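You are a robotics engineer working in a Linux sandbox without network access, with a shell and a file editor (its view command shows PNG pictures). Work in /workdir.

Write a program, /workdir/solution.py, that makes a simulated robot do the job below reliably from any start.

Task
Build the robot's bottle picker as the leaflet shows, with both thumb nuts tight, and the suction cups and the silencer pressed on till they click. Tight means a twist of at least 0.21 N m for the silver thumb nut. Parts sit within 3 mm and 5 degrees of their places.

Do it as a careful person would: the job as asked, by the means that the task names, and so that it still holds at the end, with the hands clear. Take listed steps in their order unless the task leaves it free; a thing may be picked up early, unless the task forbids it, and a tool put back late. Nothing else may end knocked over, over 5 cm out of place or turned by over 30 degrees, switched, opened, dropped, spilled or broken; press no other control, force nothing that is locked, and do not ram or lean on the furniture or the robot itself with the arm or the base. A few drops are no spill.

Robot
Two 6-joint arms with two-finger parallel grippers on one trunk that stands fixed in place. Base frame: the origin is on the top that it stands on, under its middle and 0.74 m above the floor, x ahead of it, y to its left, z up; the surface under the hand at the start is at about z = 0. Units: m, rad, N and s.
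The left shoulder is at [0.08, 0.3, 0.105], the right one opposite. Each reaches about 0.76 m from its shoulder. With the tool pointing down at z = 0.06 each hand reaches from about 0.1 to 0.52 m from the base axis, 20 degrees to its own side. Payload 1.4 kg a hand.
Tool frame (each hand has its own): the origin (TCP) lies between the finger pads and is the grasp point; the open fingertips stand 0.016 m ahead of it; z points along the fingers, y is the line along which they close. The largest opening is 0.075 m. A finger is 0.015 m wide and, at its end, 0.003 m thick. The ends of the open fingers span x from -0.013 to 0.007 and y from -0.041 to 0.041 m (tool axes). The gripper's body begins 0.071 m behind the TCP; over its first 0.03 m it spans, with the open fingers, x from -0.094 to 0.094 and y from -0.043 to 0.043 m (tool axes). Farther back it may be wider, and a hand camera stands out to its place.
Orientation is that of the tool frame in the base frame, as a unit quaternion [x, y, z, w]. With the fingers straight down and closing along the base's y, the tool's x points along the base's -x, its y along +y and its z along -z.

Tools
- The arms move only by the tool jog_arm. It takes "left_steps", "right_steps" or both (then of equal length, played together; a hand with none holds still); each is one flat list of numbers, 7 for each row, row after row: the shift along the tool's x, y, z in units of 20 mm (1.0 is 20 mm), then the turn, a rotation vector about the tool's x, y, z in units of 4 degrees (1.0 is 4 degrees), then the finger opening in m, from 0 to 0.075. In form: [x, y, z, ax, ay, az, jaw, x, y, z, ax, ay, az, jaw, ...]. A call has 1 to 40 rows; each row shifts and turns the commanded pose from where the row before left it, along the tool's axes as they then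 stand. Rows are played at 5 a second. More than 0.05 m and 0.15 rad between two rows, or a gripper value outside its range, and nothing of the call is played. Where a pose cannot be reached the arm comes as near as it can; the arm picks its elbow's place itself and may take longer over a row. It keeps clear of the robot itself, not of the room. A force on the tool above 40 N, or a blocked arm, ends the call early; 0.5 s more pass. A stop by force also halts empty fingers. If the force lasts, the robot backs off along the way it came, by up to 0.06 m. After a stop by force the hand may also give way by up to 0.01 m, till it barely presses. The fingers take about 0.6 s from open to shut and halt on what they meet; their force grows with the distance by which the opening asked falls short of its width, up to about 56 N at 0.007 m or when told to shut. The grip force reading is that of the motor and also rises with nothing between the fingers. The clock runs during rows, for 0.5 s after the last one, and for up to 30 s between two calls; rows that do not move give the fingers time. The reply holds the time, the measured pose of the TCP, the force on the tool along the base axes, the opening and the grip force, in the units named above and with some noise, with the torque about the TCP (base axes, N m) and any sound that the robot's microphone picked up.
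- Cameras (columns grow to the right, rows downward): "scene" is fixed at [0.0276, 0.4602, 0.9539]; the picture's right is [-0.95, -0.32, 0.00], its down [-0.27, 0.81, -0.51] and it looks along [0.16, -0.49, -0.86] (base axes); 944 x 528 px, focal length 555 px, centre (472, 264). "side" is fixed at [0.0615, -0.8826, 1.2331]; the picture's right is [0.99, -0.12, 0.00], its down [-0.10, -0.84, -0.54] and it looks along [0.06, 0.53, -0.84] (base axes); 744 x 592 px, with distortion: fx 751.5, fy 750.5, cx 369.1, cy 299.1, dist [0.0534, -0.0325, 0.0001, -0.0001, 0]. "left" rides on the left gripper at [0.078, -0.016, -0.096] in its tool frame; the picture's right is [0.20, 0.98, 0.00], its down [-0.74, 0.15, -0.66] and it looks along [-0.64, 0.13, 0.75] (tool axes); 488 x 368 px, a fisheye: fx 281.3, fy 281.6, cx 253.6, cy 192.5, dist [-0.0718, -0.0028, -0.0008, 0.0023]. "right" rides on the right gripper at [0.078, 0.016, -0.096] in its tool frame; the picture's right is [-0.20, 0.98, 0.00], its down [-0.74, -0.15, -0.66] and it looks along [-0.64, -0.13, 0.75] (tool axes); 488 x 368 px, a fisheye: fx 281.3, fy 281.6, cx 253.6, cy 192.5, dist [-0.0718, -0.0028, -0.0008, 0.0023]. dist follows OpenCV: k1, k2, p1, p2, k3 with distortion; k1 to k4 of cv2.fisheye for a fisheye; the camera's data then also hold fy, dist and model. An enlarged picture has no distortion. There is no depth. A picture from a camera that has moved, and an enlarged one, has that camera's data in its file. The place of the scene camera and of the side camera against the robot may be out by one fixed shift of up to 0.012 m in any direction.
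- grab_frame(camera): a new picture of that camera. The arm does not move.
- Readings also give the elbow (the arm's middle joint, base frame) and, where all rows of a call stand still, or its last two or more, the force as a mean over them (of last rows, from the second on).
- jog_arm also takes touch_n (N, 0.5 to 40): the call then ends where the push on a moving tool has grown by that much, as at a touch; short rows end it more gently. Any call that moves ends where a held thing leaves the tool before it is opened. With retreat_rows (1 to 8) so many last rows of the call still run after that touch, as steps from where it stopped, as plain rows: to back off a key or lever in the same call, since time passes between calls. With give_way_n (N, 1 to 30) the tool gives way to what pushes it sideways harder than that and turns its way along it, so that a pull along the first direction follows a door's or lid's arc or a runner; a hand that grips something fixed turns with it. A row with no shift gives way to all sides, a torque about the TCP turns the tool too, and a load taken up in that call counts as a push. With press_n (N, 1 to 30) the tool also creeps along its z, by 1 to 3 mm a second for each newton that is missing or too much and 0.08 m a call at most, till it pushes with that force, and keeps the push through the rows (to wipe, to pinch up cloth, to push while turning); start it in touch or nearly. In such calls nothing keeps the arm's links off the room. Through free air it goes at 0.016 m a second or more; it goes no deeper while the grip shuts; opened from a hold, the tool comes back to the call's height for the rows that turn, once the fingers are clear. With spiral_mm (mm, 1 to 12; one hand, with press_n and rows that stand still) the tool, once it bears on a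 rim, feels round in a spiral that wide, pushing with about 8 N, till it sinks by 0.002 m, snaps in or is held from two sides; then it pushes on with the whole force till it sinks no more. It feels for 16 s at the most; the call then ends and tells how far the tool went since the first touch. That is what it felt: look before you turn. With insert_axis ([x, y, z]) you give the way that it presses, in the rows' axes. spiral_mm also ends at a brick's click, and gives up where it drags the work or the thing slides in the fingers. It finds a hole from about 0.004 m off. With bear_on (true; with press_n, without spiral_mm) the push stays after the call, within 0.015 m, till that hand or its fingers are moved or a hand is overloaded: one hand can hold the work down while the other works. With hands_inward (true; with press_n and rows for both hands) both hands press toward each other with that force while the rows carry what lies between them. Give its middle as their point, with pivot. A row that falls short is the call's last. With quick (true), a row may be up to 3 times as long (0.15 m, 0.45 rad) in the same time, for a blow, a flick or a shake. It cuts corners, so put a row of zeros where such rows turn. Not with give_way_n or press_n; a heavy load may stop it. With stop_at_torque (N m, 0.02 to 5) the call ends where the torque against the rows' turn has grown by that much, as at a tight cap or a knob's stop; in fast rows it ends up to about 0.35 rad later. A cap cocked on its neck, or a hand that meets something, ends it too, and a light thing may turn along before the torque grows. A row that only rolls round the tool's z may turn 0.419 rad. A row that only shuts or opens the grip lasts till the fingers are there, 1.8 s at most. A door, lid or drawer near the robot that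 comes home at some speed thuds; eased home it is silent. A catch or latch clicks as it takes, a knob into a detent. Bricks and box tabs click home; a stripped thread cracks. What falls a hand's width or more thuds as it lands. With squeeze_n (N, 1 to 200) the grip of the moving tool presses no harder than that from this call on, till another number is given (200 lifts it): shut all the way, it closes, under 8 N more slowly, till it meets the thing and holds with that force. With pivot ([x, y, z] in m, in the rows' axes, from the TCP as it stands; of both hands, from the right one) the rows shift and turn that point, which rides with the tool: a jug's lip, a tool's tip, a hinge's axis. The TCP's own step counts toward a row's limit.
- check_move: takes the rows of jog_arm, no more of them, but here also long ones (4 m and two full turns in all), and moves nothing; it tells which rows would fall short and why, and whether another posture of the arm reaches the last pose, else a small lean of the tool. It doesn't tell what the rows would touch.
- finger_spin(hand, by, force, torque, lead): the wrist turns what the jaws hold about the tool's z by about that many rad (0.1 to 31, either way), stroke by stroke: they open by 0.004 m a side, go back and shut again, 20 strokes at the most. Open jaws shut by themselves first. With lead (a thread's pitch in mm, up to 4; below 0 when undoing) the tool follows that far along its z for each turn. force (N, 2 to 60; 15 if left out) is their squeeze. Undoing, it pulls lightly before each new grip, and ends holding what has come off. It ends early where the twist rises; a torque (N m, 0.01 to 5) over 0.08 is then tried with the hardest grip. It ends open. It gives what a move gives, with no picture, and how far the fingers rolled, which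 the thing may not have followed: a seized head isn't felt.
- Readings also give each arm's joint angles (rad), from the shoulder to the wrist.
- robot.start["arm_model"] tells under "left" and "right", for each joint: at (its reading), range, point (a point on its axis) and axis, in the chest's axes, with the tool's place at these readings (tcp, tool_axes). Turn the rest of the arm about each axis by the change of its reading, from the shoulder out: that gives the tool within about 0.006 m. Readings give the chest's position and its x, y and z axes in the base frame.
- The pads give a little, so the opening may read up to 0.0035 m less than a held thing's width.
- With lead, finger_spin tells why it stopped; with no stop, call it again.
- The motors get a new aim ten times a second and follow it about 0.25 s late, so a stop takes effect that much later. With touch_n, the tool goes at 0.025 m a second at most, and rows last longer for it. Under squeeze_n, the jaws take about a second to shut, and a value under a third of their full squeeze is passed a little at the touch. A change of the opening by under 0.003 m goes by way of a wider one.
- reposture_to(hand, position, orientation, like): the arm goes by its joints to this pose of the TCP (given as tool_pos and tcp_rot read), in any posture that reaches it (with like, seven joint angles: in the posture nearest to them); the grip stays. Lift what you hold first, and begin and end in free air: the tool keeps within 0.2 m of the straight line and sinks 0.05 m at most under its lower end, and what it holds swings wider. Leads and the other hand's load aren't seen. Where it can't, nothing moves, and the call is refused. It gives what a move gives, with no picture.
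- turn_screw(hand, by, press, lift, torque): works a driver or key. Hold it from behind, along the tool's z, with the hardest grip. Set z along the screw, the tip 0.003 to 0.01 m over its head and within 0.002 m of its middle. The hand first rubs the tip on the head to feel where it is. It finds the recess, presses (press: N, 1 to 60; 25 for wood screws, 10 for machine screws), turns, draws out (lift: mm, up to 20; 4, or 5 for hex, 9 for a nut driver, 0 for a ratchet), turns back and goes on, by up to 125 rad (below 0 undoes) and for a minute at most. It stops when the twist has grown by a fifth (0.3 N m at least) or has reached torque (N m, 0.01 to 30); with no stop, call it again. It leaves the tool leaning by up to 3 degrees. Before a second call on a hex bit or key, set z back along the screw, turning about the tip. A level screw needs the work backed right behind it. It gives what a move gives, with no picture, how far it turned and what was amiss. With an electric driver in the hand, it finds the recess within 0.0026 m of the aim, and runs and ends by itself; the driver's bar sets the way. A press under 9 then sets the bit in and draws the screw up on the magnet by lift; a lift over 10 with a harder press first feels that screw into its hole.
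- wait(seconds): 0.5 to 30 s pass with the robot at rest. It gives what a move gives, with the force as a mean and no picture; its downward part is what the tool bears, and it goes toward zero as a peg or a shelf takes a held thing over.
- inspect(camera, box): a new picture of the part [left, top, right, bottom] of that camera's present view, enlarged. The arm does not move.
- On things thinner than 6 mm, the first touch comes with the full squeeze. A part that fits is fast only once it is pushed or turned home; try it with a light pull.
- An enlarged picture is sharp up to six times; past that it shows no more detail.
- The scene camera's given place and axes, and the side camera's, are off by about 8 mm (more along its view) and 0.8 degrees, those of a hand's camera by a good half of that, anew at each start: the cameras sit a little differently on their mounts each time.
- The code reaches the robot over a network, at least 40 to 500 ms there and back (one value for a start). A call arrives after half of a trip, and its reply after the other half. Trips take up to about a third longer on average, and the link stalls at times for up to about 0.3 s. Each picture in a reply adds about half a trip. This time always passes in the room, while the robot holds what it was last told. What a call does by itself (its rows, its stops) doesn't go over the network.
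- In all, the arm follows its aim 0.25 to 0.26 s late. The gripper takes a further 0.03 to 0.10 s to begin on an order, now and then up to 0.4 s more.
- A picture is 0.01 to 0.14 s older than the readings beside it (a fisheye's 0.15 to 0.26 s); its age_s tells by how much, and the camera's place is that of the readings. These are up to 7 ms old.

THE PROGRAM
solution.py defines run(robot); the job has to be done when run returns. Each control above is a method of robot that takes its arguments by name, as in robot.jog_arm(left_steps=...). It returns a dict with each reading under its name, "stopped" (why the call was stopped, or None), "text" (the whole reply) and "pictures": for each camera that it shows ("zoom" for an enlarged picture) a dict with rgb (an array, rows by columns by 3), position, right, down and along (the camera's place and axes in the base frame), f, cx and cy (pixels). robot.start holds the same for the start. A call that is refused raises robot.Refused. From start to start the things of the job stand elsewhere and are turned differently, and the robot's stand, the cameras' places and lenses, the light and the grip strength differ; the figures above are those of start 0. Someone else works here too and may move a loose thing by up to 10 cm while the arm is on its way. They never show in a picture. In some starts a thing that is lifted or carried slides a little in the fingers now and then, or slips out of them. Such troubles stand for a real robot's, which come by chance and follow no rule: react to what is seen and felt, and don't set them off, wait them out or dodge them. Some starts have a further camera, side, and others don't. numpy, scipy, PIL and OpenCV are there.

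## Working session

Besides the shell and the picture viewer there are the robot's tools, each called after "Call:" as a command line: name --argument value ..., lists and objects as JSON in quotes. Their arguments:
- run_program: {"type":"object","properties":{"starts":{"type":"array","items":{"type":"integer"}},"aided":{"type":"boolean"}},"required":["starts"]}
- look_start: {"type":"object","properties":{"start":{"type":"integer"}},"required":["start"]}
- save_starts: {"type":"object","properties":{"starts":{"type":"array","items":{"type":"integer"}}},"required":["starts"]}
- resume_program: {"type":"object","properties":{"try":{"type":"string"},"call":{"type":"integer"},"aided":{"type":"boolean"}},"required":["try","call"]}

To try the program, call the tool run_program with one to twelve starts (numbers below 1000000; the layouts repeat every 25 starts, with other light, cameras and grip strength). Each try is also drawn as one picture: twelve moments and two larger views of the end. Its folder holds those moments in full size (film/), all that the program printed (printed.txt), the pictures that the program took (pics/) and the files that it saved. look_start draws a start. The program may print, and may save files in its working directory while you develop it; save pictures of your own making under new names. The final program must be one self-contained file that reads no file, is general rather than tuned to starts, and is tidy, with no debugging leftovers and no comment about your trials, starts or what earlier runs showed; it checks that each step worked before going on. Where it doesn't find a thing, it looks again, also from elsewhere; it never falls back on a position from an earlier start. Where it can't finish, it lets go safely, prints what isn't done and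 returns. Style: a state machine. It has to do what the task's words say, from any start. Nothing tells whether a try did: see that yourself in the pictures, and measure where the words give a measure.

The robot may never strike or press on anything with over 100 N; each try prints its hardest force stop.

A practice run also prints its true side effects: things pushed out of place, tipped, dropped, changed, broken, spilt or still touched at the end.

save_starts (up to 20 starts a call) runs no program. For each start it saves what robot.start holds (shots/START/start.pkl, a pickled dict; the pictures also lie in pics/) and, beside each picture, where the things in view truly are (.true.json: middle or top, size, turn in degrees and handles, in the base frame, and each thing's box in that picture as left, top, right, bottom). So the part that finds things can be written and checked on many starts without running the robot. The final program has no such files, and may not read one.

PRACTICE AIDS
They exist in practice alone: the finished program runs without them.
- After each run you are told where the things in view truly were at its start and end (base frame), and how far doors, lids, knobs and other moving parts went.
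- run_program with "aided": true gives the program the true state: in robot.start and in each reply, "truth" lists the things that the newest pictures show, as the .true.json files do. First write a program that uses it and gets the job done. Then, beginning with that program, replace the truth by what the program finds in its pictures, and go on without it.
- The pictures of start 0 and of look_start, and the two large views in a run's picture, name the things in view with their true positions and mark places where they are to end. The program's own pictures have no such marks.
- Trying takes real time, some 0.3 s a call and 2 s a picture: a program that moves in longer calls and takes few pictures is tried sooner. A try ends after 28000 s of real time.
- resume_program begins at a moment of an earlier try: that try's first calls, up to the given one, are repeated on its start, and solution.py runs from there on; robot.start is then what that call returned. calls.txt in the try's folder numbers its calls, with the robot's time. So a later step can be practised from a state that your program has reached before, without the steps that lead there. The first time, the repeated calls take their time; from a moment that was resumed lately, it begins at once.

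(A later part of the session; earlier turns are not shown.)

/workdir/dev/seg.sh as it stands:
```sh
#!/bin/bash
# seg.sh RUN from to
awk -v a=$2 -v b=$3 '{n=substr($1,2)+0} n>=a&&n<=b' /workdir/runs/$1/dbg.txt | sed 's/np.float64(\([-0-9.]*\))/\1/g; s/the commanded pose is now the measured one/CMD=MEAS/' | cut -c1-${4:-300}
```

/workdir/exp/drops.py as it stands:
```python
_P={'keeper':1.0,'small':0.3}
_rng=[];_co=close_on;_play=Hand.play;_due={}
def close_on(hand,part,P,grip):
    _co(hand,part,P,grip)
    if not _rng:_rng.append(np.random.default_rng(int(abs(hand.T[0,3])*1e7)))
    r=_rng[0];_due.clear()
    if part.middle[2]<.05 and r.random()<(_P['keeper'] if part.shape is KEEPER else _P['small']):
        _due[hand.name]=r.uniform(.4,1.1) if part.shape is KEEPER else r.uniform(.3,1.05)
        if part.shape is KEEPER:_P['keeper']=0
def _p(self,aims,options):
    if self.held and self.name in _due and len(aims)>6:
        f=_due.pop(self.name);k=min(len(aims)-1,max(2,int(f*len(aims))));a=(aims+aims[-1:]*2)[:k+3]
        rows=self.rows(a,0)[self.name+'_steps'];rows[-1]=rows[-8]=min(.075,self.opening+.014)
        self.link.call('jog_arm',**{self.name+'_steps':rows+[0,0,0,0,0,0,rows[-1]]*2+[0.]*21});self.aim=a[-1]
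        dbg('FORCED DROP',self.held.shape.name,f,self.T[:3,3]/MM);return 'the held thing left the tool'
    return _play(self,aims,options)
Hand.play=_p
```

Call:
run_program --starts '[37,38,39,40,41,42,43,44,45,46,47,48]' --aided true

```text
start 37: the program ran to its end; ended at 995 s after 448 calls; force stops 0; side effects: none; picture: runs/023_start37/film.png
truly, at the start (base frame, m): cup stem middle [0.268, 0.678, 0.027], turned -63.0 degrees; cup stem middle [0.113, 0.549, 0.027], turned -80.0 degrees; cup stem middle [0.402, 0.512, 0.027], turned -171.0 degrees; cup stem middle [0.178, 0.691, 0.027], turned 84.0 degrees; cup stem middle [0.451, 0.472, 0.027], turned 5.0 degrees; cup stem middle [0.436, 0.308, 0.027], turned 98.0 degrees; keeper plate middle [0.23, 0.25, 0.016], turned -90.0 degrees; suction cup middle [0.447, 0.169, 0.014], turned 174.0 degrees; suction cup middle [0.115, -0.151, 0.014], turned 127.0 degrees; suction cup middle [0.414, 0.05, 0.014], turned 169.0 degrees; suction cup middle [0.228, -0.155, 0.014], turned -138.0 degrees; suction cup middle [0.489, 0.036, 0.014], turned -161.0 degrees; suction cup middle [0.386, -0.165, 0.014], turned 118.0 degrees; silver thumb nut middle [0.175, 0.277, 0.008], turned 98.0 degrees; silver thumb nut middle [0.247, -0.029, 0.008], turned 99.0 degrees; exhaust silencer middle [0.185, 0.525, 0.026], turned -160.0 degrees
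truly, at the end (base frame, m): cup stem middle [0.335, 0.275, 0.059], turned 176.0 degrees; cup stem middle [0.335, 0.325, 0.059], turned -155.0 degrees; cup stem middle [0.335, 0.175, 0.059], turned 160.0 degrees; cup stem middle [0.335, 0.376, 0.059], turned 24.0 degrees; cup stem middle [0.335, 0.225, 0.059], turned 64.0 degrees; cup stem middle [0.335, 0.125, 0.059], turned 8.0 degrees; keeper plate middle [0.335, 0.25, 0.053], turned -90.0 degrees; suction cup middle [0.335, 0.376, 0.091], turned -6.0 degrees; suction cup middle [0.335, 0.225, 0.091], turned 36.0 degrees; suction cup middle [0.335, 0.325, 0.091], turned -106.0 degrees; suction cup middle [0.335, 0.275, 0.091], turned -34.0 degrees; suction cup middle [0.335, 0.175, 0.091], turned -131.0 degrees; suction cup middle [0.335, 0.125, 0.091], turned -166.0 degrees; silver thumb nut middle [0.335, 0.075, 0.065], turned -71.0 degrees; silver thumb nut middle [0.335, 0.425, 0.065], turned 94.0 degrees; exhaust silencer middle [0.395, 0.25, 0.06], turned 124.0 degrees
The thumb nut at y = 175 mm is tight at 0.39 N m.
fetch: the fingers met something on their way down to the thumb nut
The thumb nut at y = -175 mm is tight at 0.38 N m.
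fetch: the suction cup is not where it was
The bottle picker is built.

start 38: the program ran to its end; ended at 1276 s after 539 calls; force stops 0; side effects: none; picture: runs/023_start38/film.png
truly, at the start (base frame, m): cup stem middle [0.09, 0.626, 0.027], turned -64.0 degrees; cup stem middle [0.208, 0.683, 0.01], turned -87.0 degrees; cup stem middle [0.143, 0.515, 0.027], turned 90.0 degrees; cup stem middle [0.457, 0.311, 0.027], turned -54.0 degrees; cup stem middle [0.246, 0.468, 0.027], turned -173.0 degrees; cup stem middle [0.419, 0.662, 0.027], turned -66.0 degrees; keeper plate middle [0.23, 0.25, 0.016], turned -90.0 degrees; suction cup middle [0.296, -0.185, 0.014], turned -40.0 degrees; suction cup middle [0.098, -0.115, 0.014], turned 137.0 degrees; suction cup middle [0.463, -0.186, 0.014], turned -56.0 degrees; suction cup middle [0.381, -0.137, 0.014], turned -67.0 degrees; suction cup middle [0.497, 0.083, 0.014], turned 72.0 degrees; suction cup middle [0.224, 0.012, 0.014], turned -18.0 degrees; silver thumb nut middle [0.416, 0.526, 0.008], turned 42.0 degrees; silver thumb nut middle [0.291, 0.099, 0.008], turned 75.0 degrees; exhaust silencer middle [0.162, 0.42, 0.026], turned -109.0 degrees
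truly, at the end (base frame, m): cup stem middle [0.335, 0.376, 0.059], turned -136.0 degrees; cup stem middle [0.335, 0.125, 0.059], turned -94.0 degrees; cup stem middle [0.335, 0.325, 0.059], turned 15.0 degrees; cup stem middle [0.335, 0.225, 0.059], turned -144.0 degrees; cup stem middle [0.335, 0.275, 0.059], turned 99.0 degrees; cup stem middle [0.335, 0.175, 0.059], turned -111.0 degrees; keeper plate middle [0.334, 0.251, 0.053], turned -90.0 degrees; suction cup middle [0.335, 0.125, 0.091], turned -24.0 degrees; suction cup middle [0.335, 0.325, 0.091], turned 47.0 degrees; suction cup middle [0.335, 0.275, 0.091], turned 51.0 degrees; suction cup middle [0.335, 0.175, 0.091], turned -23.0 degrees; suction cup middle [0.335, 0.225, 0.091], turned 58.0 degrees; suction cup middle [0.335, 0.376, 0.091], turned 116.0 degrees; silver thumb nut middle [0.335, 0.425, 0.065], turned -7.0 degrees; silver thumb nut middle [0.335, 0.075, 0.065], turned -48.0 degrees; exhaust silencer middle [0.395, 0.25, 0.06], turned -125.0 degrees
align: the keeper plate slipped out of the left hand
align: the keeper plate slipped out of the left hand
The thumb nut at y = 175 mm is tight at 0.36 N m.
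fetch: the thumb nut is not where it was
The thumb nut at y = -175 mm is tight at 0.38 N m.
align: the suction cup slipped out of the right hand
check: the suction cup at y = -75 mm is not seen in its place
The bottle picker is built.

start 39: the program ran to its end; ended at 1282 s after 487 calls; force stops 0; side effects: none; picture: runs/023_start39/film.png
truly, at the start (base frame, m): cup stem middle [0.437, 0.588, 0.027], turned -67.0 degrees; cup stem middle [0.127, 0.164, 0.027], turned 133.0 degrees; cup stem middle [0.451, 0.345, 0.027], turned 133.0 degrees; cup stem middle [0.501, 0.319, 0.027], turned 62.0 degrees; cup stem middle [0.156, 0.39, 0.027], turned -57.0 degrees; cup stem middle [0.297, 0.343, 0.027], turned -170.0 degrees; keeper plate middle [0.229, 0.147, 0.016], turned -89.0 degrees; suction cup middle [0.513, -0.247, 0.014], turned -100.0 degrees; suction cup middle [0.197, -0.254, 0.014], turned 15.0 degrees; suction cup middle [0.119, 0.078, 0.014], turned -63.0 degrees; suction cup middle [0.441, -0.033, 0.014], turned -156.0 degrees; suction cup middle [0.117, -0.1, 0.014], turned 66.0 degrees; suction cup middle [0.408, -0.108, 0.014], turned -35.0 degrees; silver thumb nut middle [0.403, 0.285, 0.008], turned 54.0 degrees; silver thumb nut middle [0.295, -0.17, 0.008], turned 153.0 degrees; exhaust silencer middle [0.263, 0.413, 0.009], turned -33.0 degrees
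truly, at the end (base frame, m): cup stem middle [0.335, 0.275, 0.059], turned 144.0 degrees; cup stem middle [0.335, 0.075, 0.059], turned 89.0 degrees; cup stem middle [0.335, 0.175, 0.059], turned -1.0 degrees; cup stem middle [0.335, 0.125, 0.059], turned -43.0 degrees; cup stem middle [0.335, 0.225, 0.059], turned -57.0 degrees; cup stem middle [0.335, 0.025, 0.059], turned -65.0 degrees; keeper plate middle [0.335, 0.15, 0.053], turned -90.0 degrees; suction cup middle [0.335, 0.125, 0.091], turned -70.0 degrees; suction cup middle [0.335, 0.025, 0.091], turned -120.0 degrees; suction cup middle [0.335, 0.275, 0.091], turned -63.0 degrees; suction cup middle [0.335, 0.175, 0.091], turned 55.0 degrees; suction cup middle [0.335, 0.225, 0.091], turned 101.0 degrees; suction cup middle [0.335, 0.075, 0.091], turned 10.0 degrees; silver thumb nut middle [0.335, 0.325, 0.065], turned 20.0 degrees; silver thumb nut middle [0.335, -0.025, 0.065], turned 87.0 degrees; exhaust silencer middle [0.395, 0.15, 0.06], turned 144.0 degrees
The thumb nut at y = -175 mm is tight at 0.37 N m.
The thumb nut at y = 175 mm is tight at 0.36 N m.
The bottle picker is built.

start 40: the program ran to its end; ended at 953 s after 455 calls; force stops 0; side effects: none; picture: runs/023_start40/film.png
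truly, at the start (base frame, m): cup stem middle [0.14, 0.188, 0.027], turned 157.0 degrees; cup stem middle [0.434, 0.199, 0.027], turned 48.0 degrees; cup stem middle [0.082, -0.071, 0.027], turned 113.0 degrees; cup stem middle [0.281, 0.045, 0.027], turned -146.0 degrees; cup stem middle [0.384, -0.012, 0.027], turned -174.0 degrees; cup stem middle [0.42, 0.057, 0.027], turned 139.0 degrees; keeper plate middle [0.23, -0.15, 0.016], turned -90.0 degrees; suction cup middle [0.523, -0.516, 0.014], turned -136.0 degrees; suction cup middle [0.377, -0.417, 0.014], turned -88.0 degrees; suction cup middle [0.269, -0.395, 0.014], turned 161.0 degrees; suction cup middle [0.403, -0.296, 0.014], turned 132.0 degrees; suction cup middle [0.343, -0.527, 0.014], turned 63.0 degrees; suction cup middle [0.227, -0.48, 0.014], turned 0.0 degrees; silver thumb nut middle [0.485, 0.177, 0.008], turned 75.0 degrees; silver thumb nut middle [0.129, -0.222, 0.008], turned -179.0 degrees; exhaust silencer middle [0.372, 0.068, 0.026], turned -4.0 degrees
truly, at the end (base frame, m): cup stem middle [0.335, -0.075, 0.059], turned -22.0 degrees; cup stem middle [0.335, -0.025, 0.059], turned 123.0 degrees; cup stem middle [0.335, -0.276, 0.059], turned 69.0 degrees; cup stem middle [0.335, -0.226, 0.059], turned 65.0 degrees; cup stem middle [0.335, -0.175, 0.059], turned -129.0 degrees; cup stem middle [0.335, -0.125, 0.059], turned 3.0 degrees; keeper plate middle [0.335, -0.151, 0.053], turned -90.0 degrees; suction cup middle [0.335, -0.025, 0.091], turned 135.0 degrees; suction cup middle [0.335, -0.175, 0.091], turned 3.0 degrees; suction cup middle [0.335, -0.125, 0.091], turned -20.0 degrees; suction cup middle [0.335, -0.075, 0.091], turned -169.0 degrees; suction cup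 middle [0.335, -0.276, 0.091], turned 169.0 degrees; suction cup middle [0.335, -0.226, 0.091], turned 119.0 degrees; silver thumb nut middle [0.335, 0.025, 0.065], turned -102.0 degrees; silver thumb nut middle [0.335, -0.325, 0.065], turned 101.0 degrees; exhaust silencer middle [0.395, -0.15, 0.06], turned -4.0 degrees
fetch: the thumb nut is not where it was
The thumb nut at y = 175 mm is tight at 0.37 N m.
set_down: the thumb nut slipped out of the right hand
The thumb nut at y = -175 mm is tight at 0.41 N m.
The bottle picker is built.

start 41: the program ran to its end; ended at 948 s after 426 calls; force stops 0; side effects: none; picture: runs/023_start41/film.png
truly, at the start (base frame, m): cup stem middle [0.25, 0.565, 0.027], turned -70.0 degrees; cup stem middle [0.427, 0.193, 0.027], turned 97.0 degrees; cup stem middle [0.471, 0.461, 0.027], turned -80.0 degrees; cup stem middle [0.435, 0.294, 0.027], turned -32.0 degrees; cup stem middle [0.176, 0.565, 0.027], turned 115.0 degrees; cup stem middle [0.271, 0.341, 0.01], turned -148.0 degrees; keeper plate middle [0.23, 0.15, 0.016], turned -90.0 degrees; suction cup middle [0.382, -0.227, 0.014], turned -70.0 degrees; suction cup middle [0.454, -0.125, 0.014], turned -44.0 degrees; suction cup middle [0.219, -0.085, 0.014], turned -20.0 degrees; suction cup middle [0.421, -0.032, 0.014], turned -107.0 degrees; suction cup middle [0.081, -0.091, 0.014], turned 169.0 degrees; suction cup middle [0.248, -0.254, 0.014], turned 54.0 degrees; silver thumb nut middle [0.318, 0.62, 0.008], turned 100.0 degrees; silver thumb nut middle [0.302, -0.166, 0.008], turned -52.0 degrees; exhaust silencer middle [0.37, 0.355, 0.026], turned 25.0 degrees
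truly, at the end (base frame, m): cup stem middle [0.335, 0.226, 0.059], turned 155.0 degrees; cup stem middle [0.335, 0.075, 0.059], turned 8.0 degrees; cup stem middle [0.335, 0.175, 0.059], turned 130.0 degrees; cup stem middle [0.335, 0.125, 0.059], turned -62.0 degrees; cup stem middle [0.335, 0.276, 0.059], turned 41.0 degrees; cup stem middle [0.335, 0.025, 0.059], turned -123.0 degrees; keeper plate middle [0.335, 0.151, 0.053], turned -90.0 degrees; suction cup middle [0.335, 0.075, 0.091], turned -10.0 degrees; suction cup middle [0.335, 0.125, 0.091], turned 16.0 degrees; suction cup middle [0.335, 0.276, 0.091], turned -19.0 degrees; suction cup middle [0.335, 0.175, 0.091], turned 117.0 degrees; suction cup middle [0.335, 0.226, 0.091], turned 79.0 degrees; suction cup middle [0.335, 0.025, 0.091], turned -22.0 degrees; silver thumb nut middle [0.335, 0.325, 0.065], turned -39.0 degrees; silver thumb nut middle [0.335, -0.025, 0.065], turned -116.0 degrees; exhaust silencer middle [0.395, 0.15, 0.06], turned -49.0 degrees
The thumb nut at y = 175 mm is tight at 0.38 N m.
The thumb nut at y = -175 mm is tight at 0.38 N m.
The bottle picker is built.

start 42: the program ran to its end; ended at 1040 s after 480 calls; force stops 0; side effects: none; picture: runs/023_start42/film.png
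truly, at the start (base frame, m): cup stem middle [0.176, 0.16, 0.027], turned -142.0 degrees; cup stem middle [0.143, 0.29, 0.027], turned 10.0 degrees; cup stem middle [0.409, 0.112, 0.027], turned -106.0 degrees; cup stem middle [0.388, 0.211, 0.027], turned 63.0 degrees; cup stem middle [0.194, 0.275, 0.027], turned 34.0 degrees; cup stem middle [0.241, 0.305, 0.027], turned 111.0 degrees; keeper plate middle [0.23, 0.05, 0.016], turned -90.0 degrees; suction cup middle [0.303, -0.296, 0.014], turned -142.0 degrees; suction cup middle [0.157, -0.14, 0.014], turned 31.0 degrees; suction cup middle [0.198, -0.45, 0.014], turned 94.0 degrees; suction cup middle [0.414, -0.017, 0.014], turned 85.0 degrees; suction cup middle [0.387, -0.238, 0.014], turned 79.0 degrees; suction cup middle [0.4, -0.391, 0.014], turned 171.0 degrees; silver thumb nut middle [0.572, 0.399, 0.008], turned 124.0 degrees; silver thumb nut middle [0.409, -0.133, 0.008], turned -51.0 degrees; exhaust silencer middle [0.494, 0.327, 0.026], turned 29.0 degrees
truly, at the end (base frame, m): cup stem middle [0.335, -0.075, 0.059], turned -79.0 degrees; cup stem middle [0.335, -0.025, 0.059], turned -122.0 degrees; cup stem middle [0.335, 0.075, 0.059], turned 33.0 degrees; cup stem middle [0.335, 0.126, 0.059], turned 79.0 degrees; cup stem middle [0.335, 0.176, 0.059], turned 96.0 degrees; keeper plate middle [0.335, 0.05, 0.053], turned -90.0 degrees; suction cup middle [0.335, 0.076, 0.091], turned -116.0 degrees; suction cup middle [0.335, 0.176, 0.091], turned -74.0 degrees; suction cup middle [0.335, -0.075, 0.091], turned -116.0 degrees; suction cup middle [0.335, 0.126, 0.091], turned 55.0 degrees; suction cup middle [0.335, 0.025, 0.091], turned 4.0 degrees; suction cup middle [0.335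, -0.025, 0.091], turned -55.0 degrees; silver thumb nut middle [0.335, 0.225, 0.065], turned -30.0 degrees; silver thumb nut middle [0.335, -0.125, 0.065], turned -128.0 degrees; exhaust silencer middle [0.395, 0.05, 0.06], turned 44.0 degrees
The thumb nut at y = -175 mm is tight at 0.37 N m.
The thumb nut at y = 175 mm is tight at 0.37 N m.
fetch: the suction cup is not where it was
The bottle picker is built.

start 43: the program ran to its end; ended at 985 s after 453 calls; force stops 0; side effects: none; picture: runs/023_start43/film.png
truly, at the start (base frame, m): cup stem middle [0.496, 0.589, 0.027], turned -94.0 degrees; cup stem middle [0.111, 0.516, 0.027], turned -22.0 degrees; cup stem middle [0.165, 0.661, 0.027], turned -174.0 degrees; cup stem middle [0.086, 0.564, 0.027], turned -13.0 degrees; cup stem middle [0.251, 0.669, 0.027], turned 108.0 degrees; cup stem middle [0.252, 0.491, 0.027], turned 52.0 degrees; keeper plate middle [0.23, 0.25, 0.016], turned -90.0 degrees; suction cup middle [0.138, 0.194, 0.014], turned 131.0 degrees; suction cup middle [0.387, -0.032, 0.014], turned 101.0 degrees; suction cup middle [0.094, 0.021, 0.014], turned 144.0 degrees; suction cup middle [0.158, -0.068, 0.014], turned -13.0 degrees; suction cup middle [0.127, -0.143, 0.014], turned -91.0 degrees; suction cup middle [0.239, -0.013, 0.014], turned 114.0 degrees; silver thumb nut middle [0.252, 0.717, 0.008], turned -1.0 degrees; silver thumb nut middle [0.542, -0.071, 0.008], turned 67.0 degrees; exhaust silencer middle [0.372, 0.365, 0.026], turned 80.0 degrees
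truly, at the end (base frame, m): cup stem middle [0.335, 0.125, 0.059], turned -139.0 degrees; cup stem middle [0.335, 0.275, 0.059], turned -97.0 degrees; cup stem middle [0.335, 0.375, 0.059], turned 126.0 degrees; cup stem middle [0.335, 0.325, 0.059], turned -102.0 degrees; cup stem middle [0.335, 0.225, 0.059], turned -11.0 degrees; cup stem middle [0.335, 0.175, 0.059], turned 7.0 degrees; keeper plate middle [0.335, 0.251, 0.053], turned -90.0 degrees; suction cup middle [0.335, 0.376, 0.091], turned -169.0 degrees; suction cup middle [0.335, 0.225, 0.091], turned 176.0 degrees; suction cup middle [0.335, 0.125, 0.091], turned 84.0 degrees; suction cup middle [0.335, 0.275, 0.091], turned 17.0 degrees; suction cup middle [0.335, 0.175, 0.091], turned 178.0 degrees; suction cup middle [0.335, 0.325, 0.091], turned 100.0 degrees; silver thumb nut middle [0.335, 0.425, 0.065], turned 133.0 degrees; silver thumb nut middle [0.335, 0.075, 0.065], turned -174.0 degrees; exhaust silencer middle [0.395, 0.25, 0.06], turned 80.0 degrees
The thumb nut at y = 175 mm is tight at 0.37 N m.
The thumb nut at y = -175 mm is tight at 0.37 N m.
The bottle picker is built.

start 44: the program ran to its end; ended at 1126 s after 484 calls; force stops 0; side effects: none; picture: runs/023_start44/film.png
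truly, at the start (base frame, m): cup stem middle [0.438, -0.097, 0.027], turned 30.0 degrees; cup stem middle [0.209, 0.257, 0.027], turned -119.0 degrees; cup stem middle [0.084, -0.067, 0.027], turned -56.0 degrees; cup stem middle [0.404, 0.249, 0.027], turned 136.0 degrees; cup stem middle [0.503, 0.08, 0.027], turned 10.0 degrees; cup stem middle [0.373, -0.028, 0.027], turned -123.0 degrees; keeper plate middle [0.233, -0.15, 0.016], turned -89.0 degrees; suction cup middle [0.159, -0.393, 0.014], turned -107.0 degrees; suction cup middle [0.379, -0.566, 0.014], turned -145.0 degrees; suction cup middle [0.302, -0.417, 0.014], turned -84.0 degrees; suction cup middle [0.479, -0.541, 0.014], turned 5.0 degrees; suction cup middle [0.383, -0.322, 0.014], turned 105.0 degrees; suction cup middle [0.424, -0.397, 0.014], turned 132.0 degrees; silver thumb nut middle [0.444, 0.059, 0.008], turned 14.0 degrees; silver thumb nut middle [0.148, -0.312, 0.008], turned 47.0 degrees; exhaust silencer middle [0.357, 0.353, 0.026], turned 137.0 degrees
truly, at the end (base frame, m): cup stem middle [0.335, -0.226, 0.059], turned -29.0 degrees; cup stem middle [0.335, -0.075, 0.059], turned 151.0 degrees; cup stem middle [0.335, -0.276, 0.059], turned -117.0 degrees; cup stem middle [0.335, -0.025, 0.059], turned -165.0 degrees; cup stem middle [0.335, -0.125, 0.059], turned -35.0 degrees; cup stem middle [0.335, -0.175, 0.059], turned -94.0 degrees; keeper plate middle [0.335, -0.151, 0.053], turned -90.0 degrees; suction cup middle [0.335, -0.125, 0.091], turned -47.0 degrees; suction cup middle [0.335, -0.276, 0.091], turned 35.0 degrees; suction cup middle [0.335, -0.226, 0.091], turned 20.0 degrees; suction cup middle [0.335, -0.075, 0.091], turned 34.0 degrees; suction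 cup middle [0.335, -0.025, 0.091], turned -119.0 degrees; suction cup middle [0.335, -0.175, 0.091], turned -138.0 degrees; silver thumb nut middle [0.335, 0.025, 0.065], turned 177.0 degrees; silver thumb nut middle [0.335, -0.325, 0.065], turned 121.0 degrees; exhaust silencer middle [0.395, -0.15, 0.06], turned 91.0 degrees
The thumb nut at y = 175 mm is tight at 0.37 N m.
set_down: the thumb nut slipped out of the right hand
The thumb nut at y = -175 mm is tight at 0.36 N m.
The bottle picker is built.

start 45: the program ran to its end; ended at 911 s after 428 calls; force stops 0; side effects: none; picture: runs/023_start45/film.png
truly, at the start (base frame, m): cup stem middle [0.517, 0.598, 0.027], turned 35.0 degrees; cup stem middle [0.338, 0.71, 0.027], turned 145.0 degrees; cup stem middle [0.239, 0.669, 0.027], turned 145.0 degrees; cup stem middle [0.384, 0.466, 0.027], turned 74.0 degrees; cup stem middle [0.469, 0.457, 0.027], turned 21.0 degrees; cup stem middle [0.147, 0.302, 0.027], turned 16.0 degrees; keeper plate middle [0.23, 0.25, 0.016], turned -90.0 degrees; suction cup middle [0.117, 0.001, 0.014], turned -7.0 degrees; suction cup middle [0.338, 0.001, 0.014], turned 157.0 degrees; suction cup middle [0.126, 0.195, 0.014], turned 128.0 degrees; suction cup middle [0.507, -0.229, 0.014], turned -4.0 degrees; suction cup middle [0.221, -0.061, 0.014], turned 2.0 degrees; suction cup middle [0.285, -0.232, 0.014], turned 104.0 degrees; silver thumb nut middle [0.12, 0.443, 0.008], turned -32.0 degrees; silver thumb nut middle [0.451, 0.113, 0.008], turned 86.0 degrees; exhaust silencer middle [0.451, 0.376, 0.026], turned 172.0 degrees
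truly, at the end (base frame, m): cup stem middle [0.335, 0.175, 0.059], turned -26.0 degrees; cup stem middle [0.335, 0.225, 0.059], turned 70.0 degrees; cup stem middle [0.335, 0.376, 0.059], turned 11.0 degrees; cup stem middle [0.335, 0.326, 0.059], turned 0.0 degrees; cup stem middle [0.335, 0.275, 0.059], turned -83.0 degrees; cup stem middle [0.335, 0.125, 0.059], turned -58.0 degrees; keeper plate middle [0.335, 0.251, 0.053], turned -90.0 degrees; suction cup middle [0.335, 0.225, 0.091], turned -21.0 degrees; suction cup middle [0.335, 0.326, 0.091], turned -157.0 degrees; suction cup middle [0.335, 0.275, 0.091], turned 53.0 degrees; suction cup middle [0.335, 0.125, 0.091], turned 26.0 degrees; suction cup middle [0.335, 0.376, 0.091], turned 137.0 degrees; suction cup middle [0.335, 0.175, 0.091], turned 179.0 degrees; silver thumb nut middle [0.335, 0.425, 0.065], turned -111.0 degrees; silver thumb nut middle [0.335, 0.075, 0.065], turned -110.0 degrees; exhaust silencer middle [0.395, 0.25, 0.06], turned 84.0 degrees
The thumb nut at y = 175 mm is tight at 0.38 N m.
The thumb nut at y = -175 mm is tight at 0.37 N m.
The bottle picker is built.

start 46: the program ran to its end; ended at 956 s after 437 calls; force stops 0; side effects: none; picture: runs/023_start46/film.png
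truly, at the start (base frame, m): cup stem middle [0.138, 0.019, 0.027], turned -150.0 degrees; cup stem middle [0.292, -0.139, 0.027], turned 64.0 degrees; cup stem middle [0.509, 0.006, 0.027], turned 39.0 degrees; cup stem middle [0.096, 0.08, 0.027], turned 100.0 degrees; cup stem middle [0.259, 0.068, 0.027], turned 172.0 degrees; cup stem middle [0.448, -0.172, 0.027], turned -51.0 degrees; keeper plate middle [0.23, -0.25, 0.016], turned -90.0 degrees; suction cup middle [0.16, -0.42, 0.014], turned 63.0 degrees; suction cup middle [0.417, -0.401, 0.014], turned -68.0 degrees; suction cup middle [0.449, -0.616, 0.014], turned 134.0 degrees; suction cup middle [0.31, -0.49, 0.014], turned -58.0 degrees; suction cup middle [0.331, -0.568, 0.014], turned -87.0 degrees; suction cup middle [0.101, -0.537, 0.014], turned -66.0 degrees; silver thumb nut middle [0.324, 0.215, 0.008], turned -59.0 degrees; silver thumb nut middle [0.228, -0.515, 0.008], turned -16.0 degrees; exhaust silencer middle [0.432, -0.121, 0.026], turned 93.0 degrees
truly, at the end (base frame, m): cup stem middle [0.335, -0.375, 0.059], turned 119.0 degrees; cup stem middle [0.335, -0.175, 0.059], turned 63.0 degrees; cup stem middle [0.335, -0.125, 0.059], turned 23.0 degrees; cup stem middle [0.335, -0.275, 0.059], turned -5.0 degrees; cup stem middle [0.335, -0.225, 0.059], turned -174.0 degrees; cup stem middle [0.335, -0.325, 0.059], turned 24.0 degrees; keeper plate middle [0.335, -0.25, 0.053], turned -90.0 degrees; suction cup middle [0.335, -0.275, 0.091], turned 108.0 degrees; suction cup middle [0.335, -0.175, 0.091], turned -36.0 degrees; suction cup middle [0.335, -0.125, 0.091], turned -106.0 degrees; suction cup middle [0.335, -0.225, 0.091], turned 76.0 degrees; suction cup middle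 [0.335, -0.325, 0.091], turned 33.0 degrees; suction cup middle [0.335, -0.375, 0.091], turned -66.0 degrees; silver thumb nut middle [0.335, -0.075, 0.065], turned 103.0 degrees; silver thumb nut middle [0.335, -0.425, 0.065], turned -49.0 degrees; exhaust silencer middle [0.395, -0.25, 0.06], turned 169.0 degrees
The thumb nut at y = -175 mm is tight at 0.37 N m.
The thumb nut at y = 175 mm is tight at 0.37 N m.
The bottle picker is built.

start 47: the program ran to its end; ended at 908 s after 422 calls; force stops 0; side effects: none; picture: runs/023_start47/film.png
truly, at the start (base frame, m): cup stem middle [0.406, 0.371, 0.027], turned -22.0 degrees; cup stem middle [0.43, 0.435, 0.027], turned 42.0 degrees; cup stem middle [0.096, 0.606, 0.027], turned -140.0 degrees; cup stem middle [0.288, 0.449, 0.027], turned -3.0 degrees; cup stem middle [0.38, 0.432, 0.027], turned 53.0 degrees; cup stem middle [0.45, 0.574, 0.027], turned 157.0 degrees; keeper plate middle [0.23, 0.25, 0.016], turned -90.0 degrees; suction cup middle [0.126, 0.028, 0.014], turned 9.0 degrees; suction cup middle [0.264, -0.12, 0.014], turned 36.0 degrees; suction cup middle [0.371, 0.015, 0.014], turned 146.0 degrees; suction cup middle [0.432, -0.15, 0.014], turned -31.0 degrees; suction cup middle [0.405, -0.063, 0.014], turned 147.0 degrees; suction cup middle [0.252, -0.024, 0.014], turned 126.0 degrees; silver thumb nut middle [0.155, 0.466, 0.008], turned -130.0 degrees; silver thumb nut middle [0.094, -0.145, 0.008], turned -34.0 degrees; exhaust silencer middle [0.108, 0.544, 0.026], turned -92.0 degrees
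truly, at the end (base frame, m): cup stem middle [0.335, 0.275, 0.059], turned -37.0 degrees; cup stem middle [0.335, 0.325, 0.059], turned 42.0 degrees; cup stem middle [0.335, 0.376, 0.059], turned 144.0 degrees; cup stem middle [0.335, 0.125, 0.059], turned 177.0 degrees; cup stem middle [0.335, 0.175, 0.059], turned 39.0 degrees; cup stem middle [0.335, 0.225, 0.059], turned -7.0 degrees; keeper plate middle [0.335, 0.25, 0.053], turned -90.0 degrees; suction cup middle [0.335, 0.376, 0.091], turned 159.0 degrees; suction cup middle [0.335, 0.225, 0.091], turned -83.0 degrees; suction cup middle [0.335, 0.275, 0.091], turned 177.0 degrees; suction cup middle [0.335, 0.125, 0.091], turned 13.0 degrees; suction cup middle [0.335, 0.175, 0.091], turned -153.0 degrees; suction cup middle [0.335, 0.325, 0.091], turned 111.0 degrees; silver thumb nut middle [0.335, 0.425, 0.065], turned 134.0 degrees; silver thumb nut middle [0.335, 0.075, 0.065], turned 174.0 degrees; exhaust silencer middle [0.395, 0.25, 0.06], turned -167.0 degrees
The thumb nut at y = 175 mm is tight at 0.39 N m.
The thumb nut at y = -175 mm is tight at 0.38 N m.
The bottle picker is built.

start 48: the program ran to its end; ended at 1120 s after 500 calls; force stops 0; side effects: none; picture: runs/023_start48/film.png
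truly, at the start (base frame, m): cup stem middle [0.163, 0.545, 0.009], turned 80.0 degrees; cup stem middle [0.435, 0.573, 0.027], turned 70.0 degrees; cup stem middle [0.443, 0.356, 0.027], turned 22.0 degrees; cup stem middle [0.332, 0.36, 0.026], turned 168.0 degrees; cup stem middle [0.12, 0.178, 0.027], turned -107.0 degrees; cup stem middle [0.511, 0.53, 0.027], turned 71.0 degrees; keeper plate middle [0.23, 0.15, 0.016], turned -90.0 degrees; suction cup middle [0.336, -0.187, 0.014], turned 99.0 degrees; suction cup middle [0.445, 0.12, 0.014], turned -42.0 degrees; suction cup middle [0.417, -0.059, 0.014], turned -13.0 degrees; suction cup middle [0.097, -0.037, 0.014], turned 108.0 degrees; suction cup middle [0.167, -0.197, 0.014], turned -98.0 degrees; suction cup middle [0.299, -0.116, 0.014], turned 168.0 degrees; silver thumb nut middle [0.147, 0.599, 0.008], turned 142.0 degrees; silver thumb nut middle [0.436, 0.025, 0.008], turned -92.0 degrees; exhaust silencer middle [0.148, 0.433, 0.026], turned 100.0 degrees
truly, at the end (base frame, m): cup stem middle [0.335, 0.024, 0.059], turned 43.0 degrees; cup stem middle [0.335, 0.275, 0.059], turned -64.0 degrees; cup stem middle [0.335, 0.225, 0.059], turned -68.0 degrees; cup stem middle [0.335, 0.075, 0.059], turned -59.0 degrees; cup stem middle [0.335, 0.175, 0.059], turned -122.0 degrees; cup stem middle [0.335, 0.125, 0.059], turned -4.0 degrees; keeper plate middle [0.335, 0.149, 0.053], turned -90.0 degrees; suction cup middle [0.335, 0.075, 0.091], turned -156.0 degrees; suction cup middle [0.335, 0.225, 0.091], turned -57.0 degrees; suction cup middle [0.335, 0.175, 0.091], turned 16.0 degrees; suction cup middle [0.335, 0.275, 0.091], turned 108.0 degrees; suction cup middle [0.335,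 0.024, 0.091], turned -142.0 degrees; suction cup middle [0.335, 0.125, 0.091], turned -162.0 degrees; silver thumb nut middle [0.335, 0.325, 0.065], turned -11.0 degrees; silver thumb nut middle [0.335, -0.025, 0.065], turned -48.0 degrees; exhaust silencer middle [0.395, 0.15, 0.06], turned 85.0 degrees
align: the cup stem slipped out of the left hand
check: the cup stem at y = 25 mm is not seen in its place
The thumb nut at y = 175 mm is tight at 0.38 N m.
The thumb nut at y = -175 mm is tight at 0.38 N m.
The bottle picker is built.
```

```bash
cd /workdir; for s in 40 44 38; do echo "=== $s"; grep -B9 -A1 "TROUBLE.*slipped" runs/023_start$s/dbg.txt | grep -v STATE | cut -c1-150 | head -24; done; cat dev/tr.py | head -20
```

```text
=== 40
[260] grasp right 2.7 [-205.75  -72.28    8.48] [ 0.12 -0.08  0.94 -0.46  0.25 -0.61]
[263] track thumb nut 0.77 [-0.25  0.65  0.  ] [ 0.45 -0.19  0.98]
[263] identify [-205.75  -72.28    8.48] ('thumb nut', 0.77, array([-205.16,  -72.74,    9.02]), 1)
[265] feel [ 0.34 -0.28  0.31] [-0.7  0.6  0.3]
[266] shut 26.8 [ 0.2  0.2 -0.8]
[267]    >> jog_arm {} ['stopped in row 8 (right hand): the held thing left the tool; the commanded pose is now the measured one']
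[267] TROUBLE the thumb nut slipped out of the right hand
=== 44
[257] track thumb nut 0.76 [0.67 0.42 0.01] [ 5.77 -1.76  0.44]
[257] identify [-191.93 -159.94    8.61] ('thumb nut', 0.76, array([-186.16, -161.7 ,    9.06]), 0)
[259] feel [ 1.59  0.09 -0.21] [ 0.  -0.6  0. ]
[260] settle [ 0.78 -0.11 -0.52] 0.83
[261] shut 28.3 [1.6 1.1 1.8]
[262]    >> jog_arm {} ['stopped in row 13 (right hand): the held thing left the tool; the commanded pose is now the measured one']
[262] TROUBLE the thumb nut slipped out of the right hand
=== 38
[188] grasp left 1.9 [-105.    0.   16.] [-0.48 -0.2   0.84 -0.61 -0.02 -1.08]
[191] sight left 342 0.82 [-4.07  1.72 -1.33  0.21 -1.04  0.55]
[191] track keeper plate 0.89 [-0.18  0.58 -0.03] [ 0.02 -0.52 -0.72]
[193] feel [0.39 0.58 0.84] [0.4 0.3 1.1]
[194] shut 39.6 [-1.4  1.1 -1.2]
[195]    >> jog_arm {} ['stopped in row 8 (left hand): the held thing left the tool; the commanded pose is now the measured one']
[195] TROUBLE the keeper plate slipped out of the left hand
--
[202] grasp left 2.59 [-102.18   -0.54   16.63] [-0.48 -0.19  0.83 -0.61 -0.02 -1.09]
[204] sight left 255 0.8 [-1.07 -0.89  2.24 -0.36 -0.34 -0.19]
[204] track keeper plate 0.9 [0.1  0.48 0.02] [-0.42 -0.22 -0.51]
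[206] feel [ 0.11  0.17 -0.17] [ 0.9 -0.4  0.7]
[207] shut 39.9 [-0.5 -0.2  0.4]
[208]    >> jog_arm {} ['stopped in row 7 (left hand): the held thing left the tool; the commanded pose is now the measured one']
[208] TROUBLE the keeper plate slipped out of the left hand
--
[474] track suction cup 0.89 [ 0.02  0.03 -0.  ] [-0.81  2.14  0.  ]
[474] identify [ 128.98 -438.2    13.44] ('suction cup', 0.89, array([ 128.17, -436.06,   13.44]), 0)
[476] feel [0.2  2.16 0.12] [-0.2 -0.5  1. ]
[477] settle [ 0.12  0.56 -0.36] 0.6
[478] shut 38.2 [-0.4 -0.4  0. ]
[479]    >> jog_arm {} ['heard: thud', 'stopped in row 20 (right hand): the held thing left the tool; the commanded pose is now the measured one']
[479] TROUBLE the suction cup slipped out of the right hand
"""changes of the truth along an aided run"""
from off import *
L=load(sys.argv[1]);pat=sys.argv[2] if len(sys.argv)>2 else '';a=int(sys.argv[3]) if len(sys.argv)>3 else 0;b=int(sys.argv[4]) if len(sys.argv)>4 else 9999
B=inverse(cell_truth(L[0][3]['truth']));old=None
for n,name,kw,d,_,t in L:
    cur={(t['name'],tuple(t['centre']),t['tilt']) for t in d.get('truth',[]) if pat in t['name']}
    if old is not None and a<=n<=b:
        for c in cur-old: print(n,name,c[0],apply(B,c[1])*1e3,c[2])
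    old=cur|(old or set()) if False else cur
```

```bash
cd /workdir; python3 dev/tr.py 023_start40 nut 255 300 | tail -8; dev/seg.sh 023_start40 267 300 120 | grep -E "grasp|STATE (set|al|ha|la)|hold"; echo;  python3 dev/tr.py 023_start44 nut 250 290| tail -8; dev/seg.sh 023_start44 250 300 120 | grep -E "grasp|STATE (set|al|ha|la)|hold"; echo; python3 dev/tr.py 023_start38 keeper 190 225;  dev/seg.sh 023_start38 208 225 120 | grep -E "grasp|hold"; echo; for r in runs/02[23]_start* runs/016_start*; do grep -B1 "TROUBLE.*slipped" $r/dbg.txt | awk -v r=$(basename $r) '/>>/{match($0,/row [0-9]+/); row=substr($0,RSTART,RLENGTH)} /TROUBLE/{print r,$1,$4,$5,row; row=""}'; done | tr '\n' ';'
```

```text
266 jog_arm silver thumb nut [-206.  -73.    8.] 0
267 jog_arm silver thumb nut [-196.  -62.    8.] 0
281 jog_arm silver thumb nut [-195.  -62.    8.] 0
282 jog_arm silver thumb nut [   0. -173.   88.] 0
284 jog_arm silver thumb nut [   0. -176.   78.] 0
286 jog_arm silver thumb nut [   0. -175.   72.] 0
287 jog_arm silver thumb nut [   0. -175.   71.] 0
292 jog_arm silver thumb nut [   0. -175.   70.] 0
[276] grasp right 1.55 [-194.83  -61.84    7.68] [ 0.53 -0.4   1.   -0.55 -0.01 -0.81]
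[281] STATE align right 557.4
[283] hold thumb nut [0.62 0.58] 0.62 [-0.11  2.52 -0.03 -0.67 -0.06  0.37]

261 jog_arm silver thumb nut [-191. -162.    8.] 0
262 jog_arm silver thumb nut [-108. -276.    8.] 180
276 jog_arm silver thumb nut [-109. -275.    8.] 180
277 jog_arm silver thumb nut [-93. 161. 234.] 91
[254] grasp right 6.1 [-191.93 -159.94    8.61] [ 0.06 -0.11  0.91 -0.41  0.11  0.71]
[261] STATE set_down right 595.9
[270] grasp right 3.16 [-104.33 -274.13    9.29] [-0.86 -0.16  0.83 -0.68  0.03 -1.49]
[276] STATE hand_over right 625.0
[278] hold thumb nut [0.68 0.66] 0.68 [ 0.96  0.76  0.72  0.66 -0.19 -0.42]
[291] STATE set_down left 665.5
[294] hold thumb nut [0.61 0.59] 0.61 [-1.99  1.1  -0.12 -0.52  0.32  0.73]
[297] grasp right 1.17 [-218.96  118.96    8.  ] [ 1.35  0.24  0.4  -0.66  0.06 -0.03]

195 jog_arm keeper plate [-102.   -1.   16.] 0
207 jog_arm keeper plate [-101.   -1.   16.] 0
208 jog_arm keeper plate [-100.   -3.   16.] 0
222 jog_arm keeper plate [ -1.   1. 105.] 0
224 jog_arm keeper plate [ 1. -1. 95.] 0
225 jog_arm keeper plate [-1.  0. 93.] 0
[215] grasp left 5.64 [-100.38   -2.43   16.81] [-0.48 -0.18  0.82 -0.61 -0.02 -1.08]
[223] hold keeper plate [0.91 0.88] 0.91 [ 0.36 -0.74 -1.13  0.12 -0.1  -0.22]

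022_start16 [69] cup stem row 9;022_start16 [138] cup stem row 23;022_start16 [153] cup stem row 17;022_start16 [396] silencer slipped row 13;022_start18 [465] suction cup row 15;022_start22 [117] cup stem row 8;022_start22 [131] cup stem row 12;023_start38 [195] keeper plate row 8;023_start38 [208] keeper plate row 7;023_start38 [479] suction cup row 20;023_start40 [267] thumb nut row 8;023_start44 [262] thumb nut row 13;023_start48 [116] cup stem row 14;016_start6 [179] thumb nut row 23;016_start6 [527] suction cup row 8;016_start8 [89] cup stem row 8;016_start9 [299] thumb nut row 9;
```

```bash
cd /workdir; python3 dev/build.py final; cp solution.py /tmp/final_023.py; cp -r src /tmp/src_023; sed -i "s/_P={'keeper':1.0,'small':0.3}/_P={'keeper':0.5,'small':0.27}/" exp/drops.py; python3 dev/build.py dev exp/drops.py; tail -5 solution.py | cut -c1-100; grep -n "print" dev/devlog.py | cut -c1-160
```

```text
    return _play(self,aims,options)
Hand.play=_p

_run=run
def run(robot): _run(Logged(robot))
4:np.set_printoptions(precision=2, suppress=True, linewidth=200)
9:    print('[%d]' % _LOG.get('n', 0), *[round(float(x), 2) if isinstance(x, (float, np.floating)) else x for x in a], file=_LOG['f'], flush=True)
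```

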